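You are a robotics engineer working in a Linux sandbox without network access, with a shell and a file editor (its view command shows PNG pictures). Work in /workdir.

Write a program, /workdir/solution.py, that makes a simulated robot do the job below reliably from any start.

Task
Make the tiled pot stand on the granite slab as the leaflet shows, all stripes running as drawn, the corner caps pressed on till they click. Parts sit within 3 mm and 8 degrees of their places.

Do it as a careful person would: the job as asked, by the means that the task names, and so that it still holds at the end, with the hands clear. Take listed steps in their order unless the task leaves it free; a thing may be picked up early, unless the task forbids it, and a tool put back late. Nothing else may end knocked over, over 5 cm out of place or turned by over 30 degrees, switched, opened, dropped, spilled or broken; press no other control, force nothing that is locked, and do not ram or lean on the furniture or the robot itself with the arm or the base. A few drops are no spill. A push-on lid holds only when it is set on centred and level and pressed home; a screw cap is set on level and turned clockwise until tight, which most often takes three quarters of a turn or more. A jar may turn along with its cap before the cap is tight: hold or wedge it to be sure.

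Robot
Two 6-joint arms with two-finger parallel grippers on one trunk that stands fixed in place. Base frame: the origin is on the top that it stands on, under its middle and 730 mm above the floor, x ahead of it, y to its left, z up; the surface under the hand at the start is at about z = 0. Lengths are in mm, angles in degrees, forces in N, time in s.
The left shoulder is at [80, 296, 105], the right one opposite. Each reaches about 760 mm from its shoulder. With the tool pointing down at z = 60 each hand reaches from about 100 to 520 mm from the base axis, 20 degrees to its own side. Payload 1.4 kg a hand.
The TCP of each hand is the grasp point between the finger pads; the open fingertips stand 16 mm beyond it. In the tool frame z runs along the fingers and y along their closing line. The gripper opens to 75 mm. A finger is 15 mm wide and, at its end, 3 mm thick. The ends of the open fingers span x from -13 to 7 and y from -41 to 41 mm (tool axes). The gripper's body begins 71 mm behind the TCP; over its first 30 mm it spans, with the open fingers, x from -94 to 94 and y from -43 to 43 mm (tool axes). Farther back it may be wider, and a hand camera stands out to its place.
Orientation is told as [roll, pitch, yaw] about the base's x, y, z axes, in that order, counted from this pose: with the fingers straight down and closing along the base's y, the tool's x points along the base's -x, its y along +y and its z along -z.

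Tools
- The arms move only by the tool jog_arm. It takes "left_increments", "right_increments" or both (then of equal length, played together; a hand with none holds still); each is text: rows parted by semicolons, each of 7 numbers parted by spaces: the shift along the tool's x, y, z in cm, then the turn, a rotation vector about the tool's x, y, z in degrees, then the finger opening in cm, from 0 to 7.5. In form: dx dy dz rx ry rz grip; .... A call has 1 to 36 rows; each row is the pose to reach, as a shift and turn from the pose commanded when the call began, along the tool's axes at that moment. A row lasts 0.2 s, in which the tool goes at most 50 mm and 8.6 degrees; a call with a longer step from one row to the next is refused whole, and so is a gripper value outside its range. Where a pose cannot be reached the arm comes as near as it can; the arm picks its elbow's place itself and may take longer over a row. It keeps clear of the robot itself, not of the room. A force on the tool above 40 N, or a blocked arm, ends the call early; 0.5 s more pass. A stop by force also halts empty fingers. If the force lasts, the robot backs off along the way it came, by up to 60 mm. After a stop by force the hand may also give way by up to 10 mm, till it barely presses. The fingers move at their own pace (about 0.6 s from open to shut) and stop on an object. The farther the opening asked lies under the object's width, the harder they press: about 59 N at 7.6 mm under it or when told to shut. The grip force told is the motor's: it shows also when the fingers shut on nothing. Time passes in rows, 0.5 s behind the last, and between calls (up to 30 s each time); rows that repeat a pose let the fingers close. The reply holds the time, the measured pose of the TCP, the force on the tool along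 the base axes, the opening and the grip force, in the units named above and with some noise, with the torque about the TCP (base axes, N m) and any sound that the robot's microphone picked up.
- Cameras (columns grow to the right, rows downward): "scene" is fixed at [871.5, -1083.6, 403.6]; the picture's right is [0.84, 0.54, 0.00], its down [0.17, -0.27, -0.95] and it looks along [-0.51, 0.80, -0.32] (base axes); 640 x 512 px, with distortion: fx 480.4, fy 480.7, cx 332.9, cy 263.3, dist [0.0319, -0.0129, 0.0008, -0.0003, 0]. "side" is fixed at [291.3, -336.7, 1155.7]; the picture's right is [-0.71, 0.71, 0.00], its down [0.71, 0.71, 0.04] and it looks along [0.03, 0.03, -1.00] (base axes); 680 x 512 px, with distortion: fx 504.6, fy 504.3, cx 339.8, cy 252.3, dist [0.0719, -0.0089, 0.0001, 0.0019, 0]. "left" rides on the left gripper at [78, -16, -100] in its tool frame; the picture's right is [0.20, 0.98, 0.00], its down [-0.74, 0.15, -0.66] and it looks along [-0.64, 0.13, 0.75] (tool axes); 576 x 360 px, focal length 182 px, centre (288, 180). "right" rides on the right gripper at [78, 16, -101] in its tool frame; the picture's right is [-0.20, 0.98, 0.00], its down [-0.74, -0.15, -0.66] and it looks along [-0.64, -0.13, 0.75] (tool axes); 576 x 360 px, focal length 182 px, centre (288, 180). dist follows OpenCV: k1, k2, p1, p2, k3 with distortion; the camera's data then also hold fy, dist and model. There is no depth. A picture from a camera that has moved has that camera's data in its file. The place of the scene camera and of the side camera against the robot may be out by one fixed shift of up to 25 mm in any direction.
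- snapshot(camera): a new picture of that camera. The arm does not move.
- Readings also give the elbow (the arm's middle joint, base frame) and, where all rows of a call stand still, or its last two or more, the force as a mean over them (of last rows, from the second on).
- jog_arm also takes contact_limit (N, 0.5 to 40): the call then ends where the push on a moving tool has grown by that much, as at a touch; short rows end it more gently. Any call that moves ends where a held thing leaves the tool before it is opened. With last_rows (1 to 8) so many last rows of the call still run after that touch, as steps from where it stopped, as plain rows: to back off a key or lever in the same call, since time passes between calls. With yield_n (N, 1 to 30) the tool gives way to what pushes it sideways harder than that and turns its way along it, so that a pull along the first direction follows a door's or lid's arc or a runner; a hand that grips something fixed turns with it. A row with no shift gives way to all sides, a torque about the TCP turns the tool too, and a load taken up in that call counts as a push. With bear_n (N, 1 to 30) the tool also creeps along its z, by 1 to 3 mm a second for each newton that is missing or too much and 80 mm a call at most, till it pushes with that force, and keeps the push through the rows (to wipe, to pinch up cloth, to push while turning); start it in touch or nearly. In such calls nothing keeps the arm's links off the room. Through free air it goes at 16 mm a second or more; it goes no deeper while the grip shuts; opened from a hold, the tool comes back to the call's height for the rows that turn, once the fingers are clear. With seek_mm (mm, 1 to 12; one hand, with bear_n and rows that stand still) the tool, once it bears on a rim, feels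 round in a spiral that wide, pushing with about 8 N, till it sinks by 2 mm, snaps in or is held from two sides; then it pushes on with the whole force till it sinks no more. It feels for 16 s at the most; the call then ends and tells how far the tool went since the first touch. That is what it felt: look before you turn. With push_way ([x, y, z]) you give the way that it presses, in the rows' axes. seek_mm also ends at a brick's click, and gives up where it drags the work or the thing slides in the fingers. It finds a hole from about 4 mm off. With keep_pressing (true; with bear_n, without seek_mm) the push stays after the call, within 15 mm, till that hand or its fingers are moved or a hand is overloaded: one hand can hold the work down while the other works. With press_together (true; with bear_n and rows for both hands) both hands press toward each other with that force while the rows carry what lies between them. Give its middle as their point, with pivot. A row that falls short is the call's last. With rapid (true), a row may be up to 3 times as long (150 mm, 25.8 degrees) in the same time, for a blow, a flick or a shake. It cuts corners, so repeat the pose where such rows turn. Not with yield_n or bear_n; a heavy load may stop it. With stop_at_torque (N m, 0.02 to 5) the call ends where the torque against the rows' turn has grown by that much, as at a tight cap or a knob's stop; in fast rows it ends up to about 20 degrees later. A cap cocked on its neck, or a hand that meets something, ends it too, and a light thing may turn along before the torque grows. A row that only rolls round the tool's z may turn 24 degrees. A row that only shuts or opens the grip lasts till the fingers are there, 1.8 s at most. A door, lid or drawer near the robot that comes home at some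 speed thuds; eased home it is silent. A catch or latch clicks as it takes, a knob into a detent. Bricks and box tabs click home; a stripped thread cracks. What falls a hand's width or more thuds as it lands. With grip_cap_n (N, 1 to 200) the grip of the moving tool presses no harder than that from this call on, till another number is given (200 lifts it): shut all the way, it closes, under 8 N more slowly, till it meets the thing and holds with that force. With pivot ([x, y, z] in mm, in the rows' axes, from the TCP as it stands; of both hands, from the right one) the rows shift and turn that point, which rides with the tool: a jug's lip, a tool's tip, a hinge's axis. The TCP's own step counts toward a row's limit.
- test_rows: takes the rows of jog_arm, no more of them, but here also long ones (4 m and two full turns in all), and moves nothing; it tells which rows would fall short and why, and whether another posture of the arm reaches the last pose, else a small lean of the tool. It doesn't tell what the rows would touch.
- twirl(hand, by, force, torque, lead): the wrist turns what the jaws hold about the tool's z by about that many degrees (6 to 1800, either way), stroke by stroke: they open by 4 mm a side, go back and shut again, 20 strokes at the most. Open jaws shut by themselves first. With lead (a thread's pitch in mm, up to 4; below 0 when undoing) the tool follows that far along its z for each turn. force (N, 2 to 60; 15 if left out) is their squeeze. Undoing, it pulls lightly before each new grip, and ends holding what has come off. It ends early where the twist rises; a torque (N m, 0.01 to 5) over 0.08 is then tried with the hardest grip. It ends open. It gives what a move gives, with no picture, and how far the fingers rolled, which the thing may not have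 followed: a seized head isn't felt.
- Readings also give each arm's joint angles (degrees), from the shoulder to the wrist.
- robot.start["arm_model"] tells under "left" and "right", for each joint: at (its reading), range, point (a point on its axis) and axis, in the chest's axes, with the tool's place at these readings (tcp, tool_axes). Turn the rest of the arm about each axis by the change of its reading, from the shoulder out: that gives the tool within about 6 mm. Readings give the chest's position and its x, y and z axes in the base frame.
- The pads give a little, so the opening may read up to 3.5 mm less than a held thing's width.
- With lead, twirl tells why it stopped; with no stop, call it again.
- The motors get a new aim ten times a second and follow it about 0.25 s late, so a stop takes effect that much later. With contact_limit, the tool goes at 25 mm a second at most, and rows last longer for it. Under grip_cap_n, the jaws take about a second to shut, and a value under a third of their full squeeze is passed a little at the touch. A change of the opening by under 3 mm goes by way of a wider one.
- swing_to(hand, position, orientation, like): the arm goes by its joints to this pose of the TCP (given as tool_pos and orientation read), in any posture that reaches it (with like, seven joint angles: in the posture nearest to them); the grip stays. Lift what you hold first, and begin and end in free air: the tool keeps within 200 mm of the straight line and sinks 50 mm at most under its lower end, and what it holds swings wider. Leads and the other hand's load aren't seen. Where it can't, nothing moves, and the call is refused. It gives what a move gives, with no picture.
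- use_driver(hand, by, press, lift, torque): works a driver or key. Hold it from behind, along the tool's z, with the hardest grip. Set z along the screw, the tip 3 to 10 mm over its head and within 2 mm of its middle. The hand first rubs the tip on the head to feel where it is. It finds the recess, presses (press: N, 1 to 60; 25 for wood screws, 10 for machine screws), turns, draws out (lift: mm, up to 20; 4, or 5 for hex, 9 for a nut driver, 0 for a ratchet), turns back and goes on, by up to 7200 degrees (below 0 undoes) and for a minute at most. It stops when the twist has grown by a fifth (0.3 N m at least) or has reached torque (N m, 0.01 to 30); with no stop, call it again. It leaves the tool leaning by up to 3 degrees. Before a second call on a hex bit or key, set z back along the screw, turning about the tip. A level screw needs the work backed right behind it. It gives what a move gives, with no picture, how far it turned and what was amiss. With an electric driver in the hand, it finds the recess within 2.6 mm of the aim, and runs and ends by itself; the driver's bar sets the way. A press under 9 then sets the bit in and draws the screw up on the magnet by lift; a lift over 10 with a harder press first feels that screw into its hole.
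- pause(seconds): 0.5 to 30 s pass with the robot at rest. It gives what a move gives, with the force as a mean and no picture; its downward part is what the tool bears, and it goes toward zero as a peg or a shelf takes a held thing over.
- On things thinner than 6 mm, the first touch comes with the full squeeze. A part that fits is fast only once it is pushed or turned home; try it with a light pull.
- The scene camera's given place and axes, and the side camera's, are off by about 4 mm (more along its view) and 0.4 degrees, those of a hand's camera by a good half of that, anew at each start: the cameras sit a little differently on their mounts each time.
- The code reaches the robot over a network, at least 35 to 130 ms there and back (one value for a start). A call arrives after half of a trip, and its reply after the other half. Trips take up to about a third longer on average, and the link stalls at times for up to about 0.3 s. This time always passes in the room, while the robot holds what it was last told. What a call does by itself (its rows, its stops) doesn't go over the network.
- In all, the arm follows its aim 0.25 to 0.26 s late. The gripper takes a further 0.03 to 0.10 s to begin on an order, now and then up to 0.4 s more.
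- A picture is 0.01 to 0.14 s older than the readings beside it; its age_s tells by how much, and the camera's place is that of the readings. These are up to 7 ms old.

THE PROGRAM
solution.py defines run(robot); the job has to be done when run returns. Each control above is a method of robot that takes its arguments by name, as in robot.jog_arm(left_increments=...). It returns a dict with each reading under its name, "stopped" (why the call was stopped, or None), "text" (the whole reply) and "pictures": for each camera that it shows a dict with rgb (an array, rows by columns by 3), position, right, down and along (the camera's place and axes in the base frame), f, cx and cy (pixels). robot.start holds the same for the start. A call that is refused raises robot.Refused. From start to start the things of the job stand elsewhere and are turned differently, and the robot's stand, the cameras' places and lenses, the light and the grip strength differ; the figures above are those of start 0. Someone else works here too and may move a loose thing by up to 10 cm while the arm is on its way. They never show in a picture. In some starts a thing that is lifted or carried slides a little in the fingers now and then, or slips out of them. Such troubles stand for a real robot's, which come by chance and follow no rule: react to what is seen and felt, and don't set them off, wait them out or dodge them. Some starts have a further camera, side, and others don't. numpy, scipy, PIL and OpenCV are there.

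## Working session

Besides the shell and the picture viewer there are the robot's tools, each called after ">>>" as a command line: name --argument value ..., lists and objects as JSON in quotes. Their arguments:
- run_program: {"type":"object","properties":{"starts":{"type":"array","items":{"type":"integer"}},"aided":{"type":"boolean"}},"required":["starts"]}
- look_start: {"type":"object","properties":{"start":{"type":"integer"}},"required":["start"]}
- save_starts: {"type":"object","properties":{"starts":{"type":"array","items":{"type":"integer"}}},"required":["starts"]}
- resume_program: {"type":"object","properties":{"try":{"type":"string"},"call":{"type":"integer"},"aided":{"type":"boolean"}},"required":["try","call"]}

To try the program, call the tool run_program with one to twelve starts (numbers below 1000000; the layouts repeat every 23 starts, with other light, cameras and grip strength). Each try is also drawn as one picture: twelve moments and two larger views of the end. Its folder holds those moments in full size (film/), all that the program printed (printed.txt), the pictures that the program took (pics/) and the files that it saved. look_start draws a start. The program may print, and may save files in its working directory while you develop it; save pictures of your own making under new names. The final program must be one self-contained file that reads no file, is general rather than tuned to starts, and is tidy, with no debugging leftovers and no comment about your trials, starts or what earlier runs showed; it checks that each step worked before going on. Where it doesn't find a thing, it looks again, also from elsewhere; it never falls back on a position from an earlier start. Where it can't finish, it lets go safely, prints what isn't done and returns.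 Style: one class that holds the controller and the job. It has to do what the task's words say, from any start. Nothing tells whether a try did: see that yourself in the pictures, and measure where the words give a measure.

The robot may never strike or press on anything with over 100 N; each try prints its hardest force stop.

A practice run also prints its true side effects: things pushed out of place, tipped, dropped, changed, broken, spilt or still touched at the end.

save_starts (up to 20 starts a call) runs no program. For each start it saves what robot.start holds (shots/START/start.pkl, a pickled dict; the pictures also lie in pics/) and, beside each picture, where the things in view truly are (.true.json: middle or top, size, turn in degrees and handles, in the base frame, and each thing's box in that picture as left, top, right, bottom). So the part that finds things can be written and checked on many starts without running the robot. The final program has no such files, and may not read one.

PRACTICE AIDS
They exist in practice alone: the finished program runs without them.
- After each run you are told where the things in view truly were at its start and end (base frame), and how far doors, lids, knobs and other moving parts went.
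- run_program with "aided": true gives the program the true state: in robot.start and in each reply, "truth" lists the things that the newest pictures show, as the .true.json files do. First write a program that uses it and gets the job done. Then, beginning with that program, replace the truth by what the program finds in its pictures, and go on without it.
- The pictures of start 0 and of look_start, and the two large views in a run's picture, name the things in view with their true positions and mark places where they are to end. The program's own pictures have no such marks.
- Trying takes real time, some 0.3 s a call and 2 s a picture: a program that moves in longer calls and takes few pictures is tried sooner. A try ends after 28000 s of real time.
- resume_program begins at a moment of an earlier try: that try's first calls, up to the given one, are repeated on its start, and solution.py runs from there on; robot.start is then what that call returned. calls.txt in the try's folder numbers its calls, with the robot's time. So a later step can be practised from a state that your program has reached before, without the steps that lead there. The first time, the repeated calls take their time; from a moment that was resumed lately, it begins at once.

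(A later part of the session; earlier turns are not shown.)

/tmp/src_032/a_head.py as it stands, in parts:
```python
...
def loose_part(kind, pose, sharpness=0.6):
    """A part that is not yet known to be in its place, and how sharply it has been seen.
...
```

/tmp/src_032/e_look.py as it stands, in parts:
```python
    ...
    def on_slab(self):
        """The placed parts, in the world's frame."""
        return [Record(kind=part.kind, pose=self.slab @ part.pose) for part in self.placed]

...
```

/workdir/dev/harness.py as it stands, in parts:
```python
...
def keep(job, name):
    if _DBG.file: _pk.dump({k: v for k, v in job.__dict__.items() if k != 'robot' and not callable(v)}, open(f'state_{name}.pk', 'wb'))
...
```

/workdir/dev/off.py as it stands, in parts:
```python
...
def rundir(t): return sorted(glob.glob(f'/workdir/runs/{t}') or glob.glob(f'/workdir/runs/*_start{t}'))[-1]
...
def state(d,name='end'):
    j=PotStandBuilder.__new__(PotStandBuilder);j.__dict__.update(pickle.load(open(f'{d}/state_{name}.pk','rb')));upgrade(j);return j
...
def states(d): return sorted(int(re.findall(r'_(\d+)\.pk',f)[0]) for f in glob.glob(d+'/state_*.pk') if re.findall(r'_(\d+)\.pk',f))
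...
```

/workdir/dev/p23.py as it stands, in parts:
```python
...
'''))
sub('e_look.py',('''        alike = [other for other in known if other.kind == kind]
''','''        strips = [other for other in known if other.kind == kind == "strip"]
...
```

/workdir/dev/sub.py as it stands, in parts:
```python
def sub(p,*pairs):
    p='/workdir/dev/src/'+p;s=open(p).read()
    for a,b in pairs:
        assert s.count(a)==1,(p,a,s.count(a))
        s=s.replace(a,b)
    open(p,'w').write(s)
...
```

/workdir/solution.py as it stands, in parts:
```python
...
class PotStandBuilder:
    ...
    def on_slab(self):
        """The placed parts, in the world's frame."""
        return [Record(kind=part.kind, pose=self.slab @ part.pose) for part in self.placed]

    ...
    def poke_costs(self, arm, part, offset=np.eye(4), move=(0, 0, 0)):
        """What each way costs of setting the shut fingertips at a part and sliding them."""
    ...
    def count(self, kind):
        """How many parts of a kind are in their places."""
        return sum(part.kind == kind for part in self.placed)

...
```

```bash
cd /workdir/dev; PYTHONPATH=. python3 - <<'E'
from sub import sub
sub('e_look.py',("return [Record(kind=part.kind, pose=self.slab @ part.pose) for part in self.placed]","return [loose_part(part.kind, self.slab @ part.pose) for part in self.placed]"))
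E
cat src/f_plan.py; sed -n 270,318p src/g_work.py
```

```text
    # ------------------------------------------------------------------------ planning
    def elbow_room(self, arm, q, grip, ignore=None):
        """How far fingers and gripper stay from the slab and the loose parts."""
        tools = tool_pose(arm, q)
        centres, radii = arm_balls(arm, q)
        points = np.concatenate([carry(tools, finger_skin(grip)), centres], axis=-2)
        radii = np.r_[np.zeros(points.shape[-2] - len(radii)), radii + 3]
        gaps = [box_distance(points, part.pose, half_size(part.kind))
                for part in self.parts if part is not ignore]
        if ignore is None or not self.is_raised(ignore):
            gaps.append(self.slab_gap(points))
        else:
            bare = box_distance(points, self.slab, np.array([SLAB_HALF, SLAB_HALF, SLAB_TOP / 2]))
            gaps += [bare + 2, points[..., 2] + 2]
            gaps += [box_distance(points, part.pose, half_size(part.kind)) + 2
                     for part in self.on_slab()
                     if not overlap(part, ignore) or part.kind != ignore.kind]
        return (np.min(gaps + [points[..., 2] + 20], axis=0) - radii).min(axis=-1)

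    def strain(self, arm, tools):
        """Postures for tool poses, and how awkward each is to reach and to lift from."""
        q = joints_for(arm, tools)
        lifted = joints_for(arm, shift(z=34) @ tools)
        room = np.minimum(joint_room(q), joint_room(lifted))
        stretch = length(tools[..., :2, 3] - arm.base[:2, 3]) / 450
        return q, np.where(room > 2, 8 / np.maximum(room, 2) + stretch ** 2, np.inf)

    def grudge(self, arm, tools):
        """A cost on tool poses near those at which the arm has failed; infinite after three."""
        count = sum(length(to_vector(inverse(tool) @ tools) / (25, 25, 25, 9, 9, 25)) < 1
                    for tried, tool in self.failed_picks if tried is arm)
        return np.where(count < 3, 25 * count, np.inf)

    def pick_costs(self, arm, part):
        """What each of the part's grasps costs where it lies; infinite where it is barred."""
        poses, costs = grasps(part.kind)
        q, strain = self.strain(arm, part.pose @ poses)
        costs = costs + strain
        able = np.isfinite(costs)
        if able.any():
            grip = width(part.kind) + 7
            room = self.clearance(arm, q[able], grip, other_q=PARKED)
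            near = self.elbow_room(arm, q[able], grip, part)
            costs[able] += np.where((room > 2) & (near > 1),
                                    20 / np.maximum(room, 2) + 6 / np.maximum(near, 1), np.inf)
        return costs

    def slot_costs(self, arm, kind, poses):
        """For each grasp the cost of its best free slot, with that slot and the part's turn."""
        slots = [slot for slot in self.slots if slot.kind == kind]
        turns = symmetries(kind)
        places = np.array([slot.pose @ turns for slot in slots]).reshape(-1, 4, 4)
        q, costs = self.strain(arm, self.slab @ places[:, None] @ poses)
        costs += 1.5 * np.repeat([slot.failures for slot in slots], len(turns))[:, None]
        tilt = -np.degrees(np.arcsin(poses[:, 2, 0]))
        costs[:, (tilt > 35) | (tilt < -29) | (np.abs(poses[:, 0, 3]) > 45)] = np.inf
        if kind == "grey":
            costs += 2 * np.abs(poses[:, 1, 1])      # the fingers have more room along the stripes
        able = np.isfinite(costs)
        if able.any():
            room = self.clearance(arm, q[able], width(kind), other_q=PARKED)
            costs[able] += np.where(room > 8, 40 / np.maximum(room, 8), np.inf)
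        best = costs.argmin(axis=0)
        return costs.min(axis=0), [(slots[index // len(turns)], places[index]) for index in best]

    def free_spot(self, arm, kind, holds):
        """The best free place on the table at which the arm can have these holds on a part."""
        middle = self.ground[(self.seen > 0.3) & (self.ground[:, 0] > 100)
                             & (self.inland(self.ground) > 15)]
        yaws = np.arange(0, 360, 30)
        spots = np.reshape([flat(x, y, yaw) for x, y, _ in middle for yaw in yaws], (-1, 4, 4))
        q, costs = self.strain(arm, spots[:, None] @ np.array(holds))
        costs = costs.mean(axis=1)
        spots, q, costs = (one[np.isfinite(costs)] for one in (spots, q, costs))
        gap = self.table_room(kind, spots)
        spots, q, costs = (one[gap > 12] for one in (spots, q, costs + 60 / np.maximum(gap, 12)))
        onward = 30 + length(spots[:, :3, 3] - self.slab[:3, 3]) / 30
        poses, own = grasps(kind)
        for taker in self.arms:
            ending = own + self.slot_costs(taker, kind, poses)[0]
            chosen = np.argsort(ending)[:54 if kind == "cap" else 12]
            for index in chosen[np.isfinite(ending[chosen])]:
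                strain = self.strain(taker, spots @ poses[index])[1]
                onward = np.minimum(onward, ending[index] + strain)
        for index in np.argsort(costs + onward)[:200]:
            if (self.clearance(arm, q[index], width(kind), other_q=PARKED).min() > 5
                    and self.elbow_room(arm, q[index], width(kind) + 14).min() > 3):
                return spots[index]
        return None

    def table_room(self, kind, spots, ignore=None):
        """How far a part at these spots would lie from everything else."""
        points = carry(spots, outline(kind) + (0, 0, THICKNESS / 2))
        gaps = [box_distance(points, part.pose, half_size(part.kind))
                for part in self.parts if part is not ignore]
        gaps += [length(points[..., :2] - foot) - 120 for foot in FEET]
        gaps += [self.slab_gap(points) - 5, leaflet_distance(points, self.leaflet) - 30]
        return np.minimum(np.min(gaps, axis=(0, -1)), 40)

    def has_route(self, arm, tool):
        """Whether the arm can get above this tool pose once the other is out of its way."""
        return self.route(arm, hovering(arm, tool), other_q=PARKED) is not None

    def choose_pick(self, kind):
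        """The best (arm, part, grasp): straight to a slot if it can be, else by the table."""
        poses, options = grasps(kind)[0], []
        for arm in self.arms:
            ending = self.slot_costs(arm, kind, poses)[0]
            for part in self.loose(kind):
                costs = self.pick_costs(arm, part) + (arm is not self.active)
                costs += np.where(np.isfinite(ending), ending, 50)
                costs += self.grudge(arm, part.pose @ poses)
                costs -= 100 * self.is_raised(part)    # one that lies on the slab is in the way
                options += [(costs[index], arm, part, poses[index], np.isfinite(ending[index]))
                            for index in np.argsort(costs)[:8] if np.isfinite(costs[index])]
        for _, arm, part, grasp, direct in sorted(options, key=lambda option: option[0])[:16]:
            direct &= not part.rough
            if ((direct or self.free_spot(arm, kind, [grasp]) is not None)
                    and self.has_route(arm, part.pose @ grasp)):
                debug("choose", kind, arm.name, part.pose[:2, 3], "tilt", float(180 - lean(grasp)), float(_))  #dbg
                return arm, part, grasp
        return None

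    def poke_costs(self, arm, part, offset=np.eye(4), move=(0, 0, 0)):
        """What each way costs of setting the shut fingertips at a part and sliding them."""
        poses, costs = pokes()
        start, leeway = levelled(part.pose) @ offset @ poses, 8 if self.is_raised(part) else 3
        for tools in (start, shift(*move) @ start):
            q, strain = self.strain(arm, tools)
            costs = costs + strain / 2 + np.nan_to_num(np.maximum(48 - q[:, 2], 0)) / 2.5
            able = np.isfinite(costs)
            if not able.any():
                return costs
            room = self.clearance(arm, q[able], 0, other_q=PARKED)
            room = np.minimum(room, self.elbow_room(arm, q[able], 0, part) + leeway)
            costs[able] += np.where(room > 1, 10 / np.maximum(room, 1), np.inf)
        return costs + self.grudge(arm, start)

    def awkwardness(self, part, spots):
        """How ill a part would lie at these spots: far off, beside the robot or crowded."""
        places = spots[..., :3, 3]
        far = np.maximum(self.reach_to(places) - EASY_REACH, 0)
        back = np.maximum(200 - places[..., 0], 0) + 4 * np.maximum(-self.inland(places), 0)
        crowded = 40 - self.table_room(part.kind, spots, part)
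        return far * (1 + far / 120) / 5 + back / 8 + crowded / 4

    def shoves(self, part):
        """Yields (cost, offset, move) for the pushes and drags that leave a part lying better."""
        lying, shares = levelled(part.pose, 0), np.linspace(0, 1, 15)[:, None]
        for way, offset, run_up, farthest, cost in strokes(part.kind):
            if run_up and self.is_raised(part):
                continue
            way = lying[:3, :3] @ way
            moves = shares * way * farthest
            spots = np.array([shift(*move) @ lying for move in moves])
            room = self.table_room(part.kind, spots, part)
            costs = self.awkwardness(part, spots) + length(moves) / 30
            costs[np.minimum.accumulate(room) < min(room[0], 2) - 2] += 20
            best = 3 + np.argmin(costs[3:])
            if costs[best] < costs[0] + 3:
                yield cost + costs[best] - costs[0], offset, moves[best] + run_up * way

    def choose_shove(self, parts):
        """The best (arm, part, poke, move) to bring a part to where it can be grasped, or None."""
        options, poses = [], pokes()[0]
        for part in parts:
            for cost, offset, move in self.shoves(part):
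                skin = carry(offset @ poses, finger_skin(0))
                gap = box_distance(skin, np.eye(4), half_size(part.kind)).min(axis=1)
                for arm in self.arms:
                    costs = (self.poke_costs(arm, part, offset, move) / 2 + cost
                             + np.maximum(4 - gap, 0))
                    options += [(costs[index], arm, part, offset @ poses[index], move)
                                for index in np.argsort(costs)[:2] if np.isfinite(costs[index])]
        for _, arm, part, poke, move in sorted(options, key=lambda option: option[0])[:60]:
            tool = levelled(part.pose) @ poke
            room = self.clearance(arm, joints_for(arm, slid(tool, move)), 0, other_q=PARKED)
            if room.min() > 0 and self.has_route(arm, tool):
                return arm, part, poke, move
        return None
        tips = np.array([(x, y, TIP) for x in (TIP_BACK, TIP_FRONT) for y in (-half, half)])
        for count, (view, seen, goal) in enumerate(self.sightings(arm, place)):
            off = to_vector(inverse(goal) @ seen)
            skew = np.abs(off[:2]).max() + half * abs(np.radians(off[5]))
            gap = carry(inverse(goal) @ view.tool, tips)[:, 2].min() - THICKNESS
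            debug("let in", float(skew), float(gap))  #dbg
            if skew < 0.85 + 0.15 * count and 0.6 < gap < 4:
                return self.release(arm, self.slab @ place)
            grasp = inverse(seen) @ view.tool
            lift = THICKNESS + 2 - carry(grasp, tips)[:, 2].min()
            self.descend(arm, goal @ shift(z=lift) @ grasp, 9)

    def has_entered(self, view, kind, seen, goal, misses):
        """Whether the held part, seen at this pose, is down over its pins or between its ribs."""
        off = to_vector(inverse(goal) @ seen)
        aside, height = length(off[:2]), off[2]
        if kind == "cap":                 # too small for its distance to be told by its size
            aside = min(aside, length((along_ray(view, seen, goal[2, 3] + 1) - goal)[:2, 3]))
            return self.clicks > self.count("cap") or height < 4.6 and aside < 2.8
        if kind == "strip":               # a fingertip may meet the rib before the strip is down
            perched = height + DOWEL * abs(np.radians(off[4])) < 6.3 and aside < 2.3
        else:
            perched = misses > 0 and height < 7 and aside < 1.5
        return perched or height < 4.6 and aside < 2.8

    def insert(self, arm, place):
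        """Lines the held part up over its place, lowers it and lets go only once it has gone in."""
        kind = arm.held.kind
        barrier = RIDGE if kind in TILES else PIN_TOP - SLAB_TOP
        stage, bias, misses, blocked = "carried", np.eye(4), 0, 0
        for view, seen, goal in self.sightings(arm, place):
            seen = view.tool @ bias @ inverse(view.tool) @ seen
            *aside, height = (inverse(goal) @ seen)[:3, 3]
            if stage == "pressed":
                if self.has_entered(view, kind, seen, goal, misses):
                    return self.release(arm, self.slab @ place)
                misses, blocked = misses + 1, blocked + (height > barrier + 5.5)
                if kind == "cap" and 4.6 <= height < 11:
                    true = along_ray(view, seen, goal[2, 3] + barrier)     # it rests on the stud
                    if length((true - seen)[:3, 3]) < 4:
                        bias = inverse(view.tool) @ true @ inverse(seen) @ view.tool @ bias
                        seen = true
            if blocked > 1:                            # a stray part may lie there
                self.lost = goal
            if blocked > 1 or misses > 3:
                return
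            tool = goal @ inverse(seen) @ view.tool
            if stage == "pressed" and kind == "cap" and misses == 2 and 4.6 <= height < 11:
                down = -inverse(tool)[:3, 2]
```

```bash
cd /workdir/dev; cat src/d_motion.py; cat off.py; cat build.sh
```

```text
# ---------------------------------------------------------------------------- the job
class PotStandBuilder:
    """Sees through the hand cameras, steers both arms by their joints and does the job."""

    def __init__(self, robot):
        self.robot = robot
        self.arms = [Record(name=name, side=side, finger_mount=camera_mount(side), grip=OPEN,
                            lag=np.array([FRICTION, FRICTION]), held=None, sights=[], unsure=True)
                     for name, side in SIDES.items()]
        self.clicks = 0                           # caps that have snapped on and stayed on
        self.lost = None                          # where a part last left the fingers
        self.read(robot.start)
        for arm in self.arms:
            set_model(arm, MODEL)
            arm.command = arm.q.copy()
        self.slab = self.leaflet = None
        self.slab_places, self.misfit = [], 0.0
        self.lookouts = lookout_postures()
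        self.parts, self.placed = [], []          # loose in the world's frame, in the slab's
        self.slots = [Record(kind=kind, pose=spin(2, turn) @ flat(*place, SLAB_TOP), failures=0,
                             pressed=False)
                      for kind, place in QUARTER.items()
                      for turn in range(0, 1 if kind == "centre" else 360, 90)]
        x, y = np.meshgrid(np.arange(-120.0, 860, 30), np.arange(-990.0, 991, 30))
        self.ground = np.c_[x.ravel(), y.ravel(), np.full(x.size, THICKNESS)]
        self.seen, self.interest = np.zeros(len(self.ground)), np.ones(len(self.ground))
        self.footing = list(FEET)                 # places where there is known to be table
        self.active, self.failed_picks = self.arms[0], []
        self.fetches = 0                          # picks in a row that have come to nothing

    # ------------------------------------------------------------------------ moving
    def other(self, arm):
        return self.arms[arm is self.arms[0]]

    def read(self, reply):
        """Takes in a reply: postures, openings, a part that has slipped out, clicks."""
        for arm in self.arms:
            tool = shift(*reply[arm.name + "_tool_pos"])
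            tool[:3, :3] = Rotation.from_euler(
                "xyz", reply[arm.name + "_orientation"], degrees=True).as_matrix()
            arm.q = solve_joints(arm.side, inverse(shoulder(arm.side)) @ tool @ spin(1, 180))
            arm.angles = list(reply[arm.name + "_joint angles"])
            arm.opening = reply[arm.name + "_gripper_width"]
            arm.force = np.array(reply[arm.name + "_ft_force"])
            if arm.held is not None and arm.opening < arm.held.width - 4:
                debug("LOST", arm.held.kind, arm.opening, tool[:3, 3])  #dbg
                self.lost, arm.held = tool_pose(arm, arm.q) @ arm.held.pose, None
        heard = str(reply.get("heard"))
        self.clicks += heard.count("snap") - heard.count("pop")
        if reply.get("heard"): debug("heard", heard, self.clicks)  #dbg
        if "leant" in reply.get("text", ""): debug("LEANT", [l for l in reply["text"].split("\n") if "leant" in l], [a.q for a in self.arms])  #dbg
        return reply

    def settle(self, arm):
        """Commands the present posture outright, so that the command is known exactly."""
        arm.command = arm.q.copy()
        tool = shoulder(arm.side) @ links(arm.side, arm.command)[3] @ spin(1, 180)
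        turn = Rotation.from_matrix(tool[:3, :3]).as_euler("xyz", degrees=True)
        with suppress(self.robot.Refused):
            reply = self.read(self.robot.swing_to(hand=arm.name, position=tool[:3, 3].tolist(),
                                                  orientation=turn.tolist(), like=arm.angles))
            arm.unsure = bool(reply["stopped"])

    def play(self, arm, postures, grips=None, retreat=True, **options):
        """Commands one posture a row; tells whether all rows were played without a stop.

        Where the robot keeps the arm off itself, the arm goes back a few rows.
        """
        grips = np.full(len(postures), arm.grip) if grips is None else np.array(grips)
        track = np.vstack([arm.command, postures])
        if len(postures):                          # the first may be too far off for one row
            lead = np.linspace(*track[:2], int(efforts(arm.side, track[:2], 45, 8)[0]) + 2)[1:-1]
            postures, grips = np.vstack([lead, postures]), np.r_[[grips[0]] * len(lead), grips]
        for first in range(0, len(postures), 36):
            batch = postures[first:first + 36]
            steps = to_vector(inverse(links(arm.side, arm.command)[3]) @ links(arm.side, batch)[3])
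            rows = np.c_[steps[:, :3] / 10, steps[:, 3:], grips[first:first + 36] / 10]
            text = ";".join(" ".join(f"{value:.4f}" for value in row) for row in rows)
            try:
                reply = self.read(self.robot.jog_arm(**{arm.name + "_increments": text}, **options))
            except self.robot.Refused:
                return False
            if reply["stopped"] or options or any("out of reach" in key for key in reply):
                debug("stopped", arm.name, reply["stopped"], [k + ":" + str(reply[k]) for k in reply if "reach" in k or "seek" in k])  #dbg
                arm.command, arm.unsure = arm.q.copy(), True
                if retreat and "would meet" in reply["text"]:
                    nearest = np.argmin(length(track - arm.q))
                    self.play(arm, track[nearest::-1][:7], retreat=False)
                return False
            arm.command = batch[-1].copy()
        if track[-12:, 2].min() < STRETCHED and np.ptp(track[-12:, 2]) > 1:
            self.read(self.robot.pause(seconds=1.0))
        return True

    def clearance(self, arm, q, grip=None, held=None, other_q=None):
        """How far an arm in these postures stays from table, leaflet, robot and itself."""
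        centres, radii = arm_balls(arm, q)
        grip = arm.grip if grip is None else grip
        floor = np.minimum((centres[..., 2] - radii).min(axis=-1),
                           3 * guard_room(arm.side, q, grip) - 12)
        tips = carry(tool_pose(arm, q), hand_points(grip, held))
        if held is not None:
            bone = centres[..., None, 0, :], centres[..., None, len(BALLS[0]) - 1, :]
            floor = np.minimum(floor, segment_distance(tips, *bone).min(axis=-1) - 40)
        centres = np.concatenate([centres, tips], axis=-2)
        radii = np.r_[radii, np.zeros(tips.shape[-2])]
        other = self.other(arm)
        others, sizes = arm_balls(other, other.q if other_q is None else other_q)
        others, sizes = np.vstack([others, TRUNK[:, :3]]), np.r_[sizes + 20, TRUNK[:, 3]]
        outer = len(BALLS[0]) + 2
        gaps = length(centres[..., outer:, None, :] - others) - radii[outer:, None] - sizes
        room = np.minimum(floor, gaps.min(axis=(-1, -2)))
        if self.leaflet is not None:
            room = np.minimum(room, (leaflet_distance(centres, self.leaflet) - radii).min(axis=-1))
        return room

    def lowest(self, arm, q):
        """Height of the lowest point of the arm, the fingers and what they hold."""
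        tips = carry(tool_pose(arm, q), hand_points(arm.grip, arm.held))
        centres, radii = arm_balls(arm, q)
        return np.minimum(tips[..., 2].min(axis=-1), (centres[..., 2] - radii + 8).min(axis=-1))

    def route(self, arm, goal, margin=20, other_q=None):
        """A free joint path to the goal, drawn in and raised as far as needed, or None."""
        ends = np.array([arm.command, goal])
        margin = min(margin, self.clearance(arm, ends, held=arm.held, other_q=other_q).min() - 2)
        floor = min(CARRY_HEIGHT - 8, self.lowest(arm, ends).min() - 2)
        slack = min(0, joint_room(ends).min() - 0.5)
        ends = to_polar(ends)
        best = Record(via=ends, path=None, room=-np.inf)
        for via in detours(ends, best):
            path = from_polar(between([ends[0], *via, ends[1]], 24))
            if joint_room(path).min() > slack and self.lowest(arm, path).min() >= floor:
                room = self.clearance(arm, path, held=arm.held, other_q=other_q).min()
                if room >= margin:
                    return path
                if room > best.room:
                    best.via, best.path, best.room = via, path, room
        return best.path if best.room > max(margin - 12, margin / 3) else None

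    def follow(self, arm, path):
        """Runs along a joint path; tells whether the arm got to its end."""
        played = self.play(arm, paced(arm.side, path, 36, 7.5))
        miss = to_vector(inverse(tool_pose(arm, arm.q)) @ tool_pose(arm, arm.command))
        if not played or length(miss[:3]) > 20 or length(miss[3:]) > 4:
            debug("follow short", arm.q - path[-1])  #dbg
            arm.unsure = True
            return False
        return True

    def travel(self, arm, goal, margin=20):
        """Moves through free air to a posture; tells whether the arm got there."""
        self.rise(arm, CARRY_HEIGHT - 6, 8)
        if arm.unsure:
            self.settle(arm)
        path = self.route(arm, goal, margin)
        if path is None: debug("no route", arm.name, arm.command, goal)  #dbg
        there = path is not None and self.follow(arm, path)
        if not there and self.clearance(arm, arm.q, held=arm.held) < 20:
            self.back_off(arm)
        return there

    def back_off(self, arm):
        """Takes an arm that is in a tight place a little way toward more room."""
        goals = arm.q + np.random.default_rng(0).normal(0, 5, (300, 6))
        goals = goals[(joint_room(goals) > 0) & (self.lowest(arm, goals) > self.lowest(arm, arm.q))]
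        if len(goals):
            room = self.clearance(arm, np.linspace(arm.q, goals, 4), held=arm.held).sum(axis=0)
            debug("back off", float(self.clearance(arm, arm.q, held=arm.held)), float(room.max() / 4))  #dbg
            self.follow(arm, between([arm.q, goals[room.argmax()]]))

    def lags(self, arm, way):
        """How far the joints trail their commands while they slide in these ways (+1, -1, 0)."""
        return way * arm.lag[(way < 0).astype(int), np.arange(6)]

    def line(self, arm, start, move, step):
        """Postures that carry the tool along a line, as far as its joints allow, led by their lag.

        They lie step apart, and closer where a joint has far to go.
        """
        path = joints_for(arm, slid(start, move))
        path = path[np.cumprod(joint_room(path) > -1.5, dtype=bool)]
        if len(path) < 2:
            return np.zeros((0, 6))
        slope = np.gradient(path, length(move) / 40, axis=0)
        path += self.lags(arm, np.sign(slope) * (np.abs(slope) > 0.015))
        effort = np.cumsum(np.maximum(1 / step, np.abs(slope).max(axis=1) / 2)) * length(move) / 40
        path = resampled(path, effort, np.linspace(effort[0], effort[-1], int(effort[-1]) + 2))
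        return np.clip(path, JOINT_MIN - 1, JOINT_MAX + 1)

    def rise(self, arm, height=CARRY_HEIGHT, slack=1):
        """Lifts straight up till the lowest point of hand and load is at that height."""
        lift = height - self.lowest(arm, arm.q)
        if lift > slack:
            path = self.line(arm, tool_pose(arm, arm.q), (0, 0, lift), 2.5)
            self.play(arm, np.vstack([arm.q, path[:3], path[4:-1:4], path[-1:]]))

    def descend(self, arm, pose, height, push=0.0):
        """Comes down on a pose with every joint sliding a known way, so that its lag is known.

        The run-up lies height above the pose; the command ends push below it.
        """
        if arm.unsure:
            self.rise(arm)
            self.settle(arm)
        heights = np.r_[np.linspace(height, 0, int(height / 3) + 2), -push]
        path = joints_for(arm, np.array([shift(z=z) @ pose for z in heights]))
        if joint_room(path).min() < -1.5:
            return False
        way = np.where(path[-2] < path[0] - 0.1, -1, 1)
        lag, run_up = self.lags(arm, way), way * np.clip(1.0 - np.abs(path[-2] - path[0]), 0.3, 1)
        tool = tool_pose(arm, arm.q)
        lift = pose[2, 3] + height - tool[2, 3]
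        upward = self.line(arm, tool, (0, 0, lift), 5) if lift > 3 else ()
        rows = np.vstack([arm.command, *upward])
        lead = paced(arm.side, between([rows[-1], path[0] - run_up - lag]), 12, 5)
        rows = np.vstack([rows[1:], lead, path[0] - run_up + lag, path[0] - run_up / 2 + lag,
                          path + lag])
        if not self.play(arm, rows):
            return False
        debug("descend", way * (path[-2] - arm.q), arm.lag[(way < 0).astype(int), np.arange(6)], arm.force)  #dbg
        if not push and arm.force[2] < 3.5 and (tool_pose(arm, arm.q) - pose)[2, 3] < 6:
            back = (way < 0).astype(int), np.arange(6)
            arm.lag[back] = np.clip(arm.lag[back] + 0.55 * way * (path[-2] - arm.q), -0.3, 1.3)
        return True

    def bear_down(self, arm, force):
        """Presses straight down for a moment, by leading each soft joint as its torque needs.

        A command that merely lay deeper would make tilted fingers skid.
        """
        tips = tool_pose(arm, arm.q + np.eye(7, 6)) @ (0, 0, TIP, 1)
        torques = force * (tips[6, 2] - tips[:6, 2]) / np.radians(1000)
        shares = np.interp(range(1, 15), (0, 6, 9, 14), (0, 1, 1, 0))
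        self.play(arm, arm.command + np.outer(shares[:9], torques * SOFTNESS)); debug("BEAR", force, arm.force, torques * SOFTNESS, ((tool_pose(arm, arm.q) @ (0, 0, TIP, 1)) - tips[6])[:3], float(180 - lean(tool_pose(arm, arm.q)))); shares = shares[9:] - 1  #dbg
        self.play(arm, arm.command + np.outer(shares, torques * SOFTNESS))

    def set_grip(self, arm, opening, ease=False):
        """Moves the fingers; with ease, the arm first eases off whatever it presses on."""
        grips = [arm.grip] * 2 * ease + [opening] * 2
        arm.grip = opening
        self.play(arm, np.array([arm.q if ease else arm.command] * len(grips)), grips)
# offline helpers: from off import *
import glob,pickle,sys,os,time
exec(''.join(open(f).read() for f in sorted(glob.glob('/workdir/dev/src/*.py')))+open('/workdir/dev/harness.py').read())
from mont import mont,save,truth
def rundir(t): return sorted(glob.glob(f'/workdir/runs/{t}') or glob.glob(f'/workdir/runs/*_start{t}'))[-1]
def readlog(d,decode=True):
    L=[];f=open(d+'/log.pk','rb')
    while True:
        try: n,k,r=pickle.load(f)
        except Exception: break
        if isinstance(r,dict) and decode:
            for p in r['pictures'].values(): p['rgb']=cv2.imdecode(p['rgb'],1)
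        L.append((n,k,r))
    return L
class End(BaseException): pass
class Replay:
    class Refused(Exception): pass
    def __init__(s,d,until=10**9): s.L=readlog(d,False);s.start=s.L[0][2];s.i=0;s.until=until
    def __getattr__(s,n):
        def f(**k):
            s.i+=1;_DBG.n=s.i
            if s.i>=len(s.L) or s.i>s.until: raise End
            m,kk,r=s.L[s.i]
            if m!=n: print('diverged',s.i,m,n);raise End
            if isinstance(r,str): raise s.Refused(r)
            r=dict(r);r['pictures']={c:dict(p,rgb=cv2.imdecode(p['rgb'],1)) for c,p in r['pictures'].items()}
            return r
        return f
def campose(p):
    T=shift(*p['position']);T[:3,:3]=Rotation.from_matrix(np.array([p['right'],p['down'],p['along']]).T).as_matrix();return T
def dots(im,px,c,s=1):
    for u in px.reshape(-1,2):
        x,y=np.round((u+.5)*s-.5).astype(int)
        if 0<=x<im.shape[1] and 0<=y<im.shape[0]: im[y,x]=c
def state(d,name='end'):
    j=PotStandBuilder.__new__(PotStandBuilder);j.__dict__.update(pickle.load(open(f'{d}/state_{name}.pk','rb')));upgrade(j);return j
import re
KN={'brass corner cap':'cap','walnut edge strip':'strip','brown centre tile':'centre','grey striped tile':'grey','cream striped tile':'cream','granite slab':'slab'}
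def world_truth(s,j):
    T=truth(s%23);S=[t for t in T if 'slab' in t['name']][0];A=flat(*S['centre'][:2],S['yaw'])
    A=A@spin(2,90*round((heading(j.slab)-heading(A))/90));M=j.slab@inverse(A)
    return [(KN[t['name']],M@flat(*t['centre'][:2],t['yaw'])) for t in T if t['name'] in KN and 'slab' not in t['name']]
def thaw(j,v):
    v.image=v.image.astype(np.float32);j.situate(v);return v
def pic(L,i): 
    p=list(L[i][2]['pictures'].values())[0]['rgb'];return p if p.ndim==3 else cv2.imdecode(p,1)
def zoom(L,calls,box=(215,110,365,230),s=2.5,cols=3,f='a.png'):
    ims=[]
    for i in calls:
        im=cv2.resize(pic(L,i)[box[1]:box[3],box[0]:box[2]],None,fx=s,fy=s,interpolation=cv2.INTER_CUBIC);cv2.putText(im,str(i),(2,14),0,.5,(0,255,0));ims.append(im)
    save(f,mont(ims,cols))
def views_of(d,calls=None,j=None):
    """re-creates views from a log; yields (i, name, reply or view)"""
    R=Replay(d);j=j or PotStandBuilder(R);j.robot=R;j.read(R.start)
    for i,(n,k,r) in enumerate(R.L):
        if i==0 or isinstance(r,str): continue
        if n=='snapshot':
            if k['camera'] in SIDES and (calls is None or i in calls): R.i=i-1;yield j,i,j.look(j.arms[k['camera']=='right'])
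        elif 'clock' in r: j.read(r)
def states(d): return sorted(int(re.findall(r'_(\d+)\.pk',f)[0]) for f in glob.glob(d+'/state_*.pk') if re.findall(r'_(\d+)\.pk',f))
def at_calls(d,calls):
    """yields (job state before the step, call, view) for snapshot calls"""
    S=states(d)
    for j0,i,v in views_of(d,calls,state(d,'end')):
        j=state(d,max(x for x in S if x<i));arm=j.arms[v.arm.name=='right'];v.held=arm.held;v.arm=arm;j.situate(v)
        yield j,i,v
def overlay(v,fits,box=(188,70,388,230),s=4):
    im=cv2.resize(np.clip(v.image*1.3,0,255).astype(np.uint8),None,fx=s,fy=s,interpolation=cv2.INTER_CUBIC)
    for P,e,met in fits:
        for u,m in zip(project(carry(P,e[:,:3])),met): cv2.circle(im,tuple(np.round((u+.5)*s-.5).astype(int)),1,(0,255,0) if m else (255,0,0),-1)
    return im[box[1]*s:box[3]*s,box[0]*s:box[2]*s]
#!/bin/bash
# build.sh [final] [extra dev file]
cd /workdir/dev
if [ "$1" = final ]; then cat src/*.py | grep -v '#dbg' > ../solution.py
else (cat src/*.py; echo; cat harness.py; [ -n "$1" ] && cat "$1") > ../solution.py; fi
python3 -m py_compile ../solution.py && wc -l ../solution.py
```

```bash
cd /workdir/dev; grep -n "def fit_part" -A32 src/b_vision.py | head -60; grep -n "Record(" src/b_vision.py; python3 - <<'E'
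from off import *
d=rundir('030_start256');S=states(d)
for s in S:
    j=state(d,s)
    if j.count('cap')==4: break
for cap in j.on_slab():
    print(cap.kind,[float(j.poke_costs(a,cap).min()) for a in j.arms])
E
./build.sh final; grep -c "debug\|keep(\|_DBG\|_tb" ../solution.py; awk 'length>100' ../solution.py | wc -l; rm -rf /tmp/src_033; cp -r src /tmp/src_033
```

```text
335:def fit_part(view, kind, guess, spread, reaches=(5, 3, 2, 1.5), others=(), strict=False,
336-             pivot=np.eye(4)):
337-    """Refines a part's world pose; the result tells how well the picture bears it out.
338-
339-    spread counts along and about the axes of the pivot, a pose in the part's frame.
340-    """
341-    edges = part_edges(kind, (inverse(guess) @ view.camera)[:3, 3], guess[2, 3] < 8, bool(others))
342-    edges = edges[unhidden(view.camera[:3, 3], moved_edges(guess, edges), others)]
343-    edges, prior = moved_edges(inverse(pivot), edges), inverse(view.camera) @ guess @ pivot
344-    start, holed = prior, True
345-    if kind == "strip":
346-        start = fit_pose(view, prior, edges, np.multiply(spread, (0.01, 1, 0.01, 0.01, 0.01, 1)),
347-                         reaches).pose
348-        matched = match_holes(view, start @ inverse(pivot), 5 * spread[0])
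349-        holed = matched is not None
350-        start, reaches = matched @ pivot if holed else start, (4, 3, 2, 1.5)
351-    fit = fit_pose(view, prior, edges, spread, reaches, start)
352-    pose = fit.pose @ inverse(pivot)
353-    part = loose_part(kind, view.camera @ pose, FOCUS / length(pose[:3, 3]))
354-    part.share, part.likeness = fit.share, holed * resemblance(view, kind, pose, strict)
355-    tumbled = kind == "cap" and part.sharpness > 0.8 and part.likeness > 0.87     # any side up
356-    part.outlined = fit.share > (0.3 if tumbled else 0.45)
357-    return part
358-
359-
360-def upright_fits(view, guess):
361-    """Yields the fits of a strip that stands on its narrow side."""
362-    for x, y in itertools.product((-14, 0, 14), (-5, 5)):
363-        fit = fit_part(view, "upright", levelled(guess, -FOOT_AT["upright"]) @ shift(x, y),
364-                       (8, 6, 1.5, 0.3, 0.3, 6), (8, 4, 2.5, 1.5))
365-        if is_plain(view, fit.pose):
366-            fit.kind, fit.pose, fit.upright = "strip", levelled(fit.pose, 0), True
367-            yield fit
145:        blockers.append(Record(kind=view.held.kind,
cap [4.474813698551203, 1.6138068840187465]
cap [19.713912123100997, 2.1094644870058454]
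cap [4.274128162948311, 2.7887103917989826]
cap [16.257905298989883, 4.3014067542139935]
2524 ../solution.py
0
0
```

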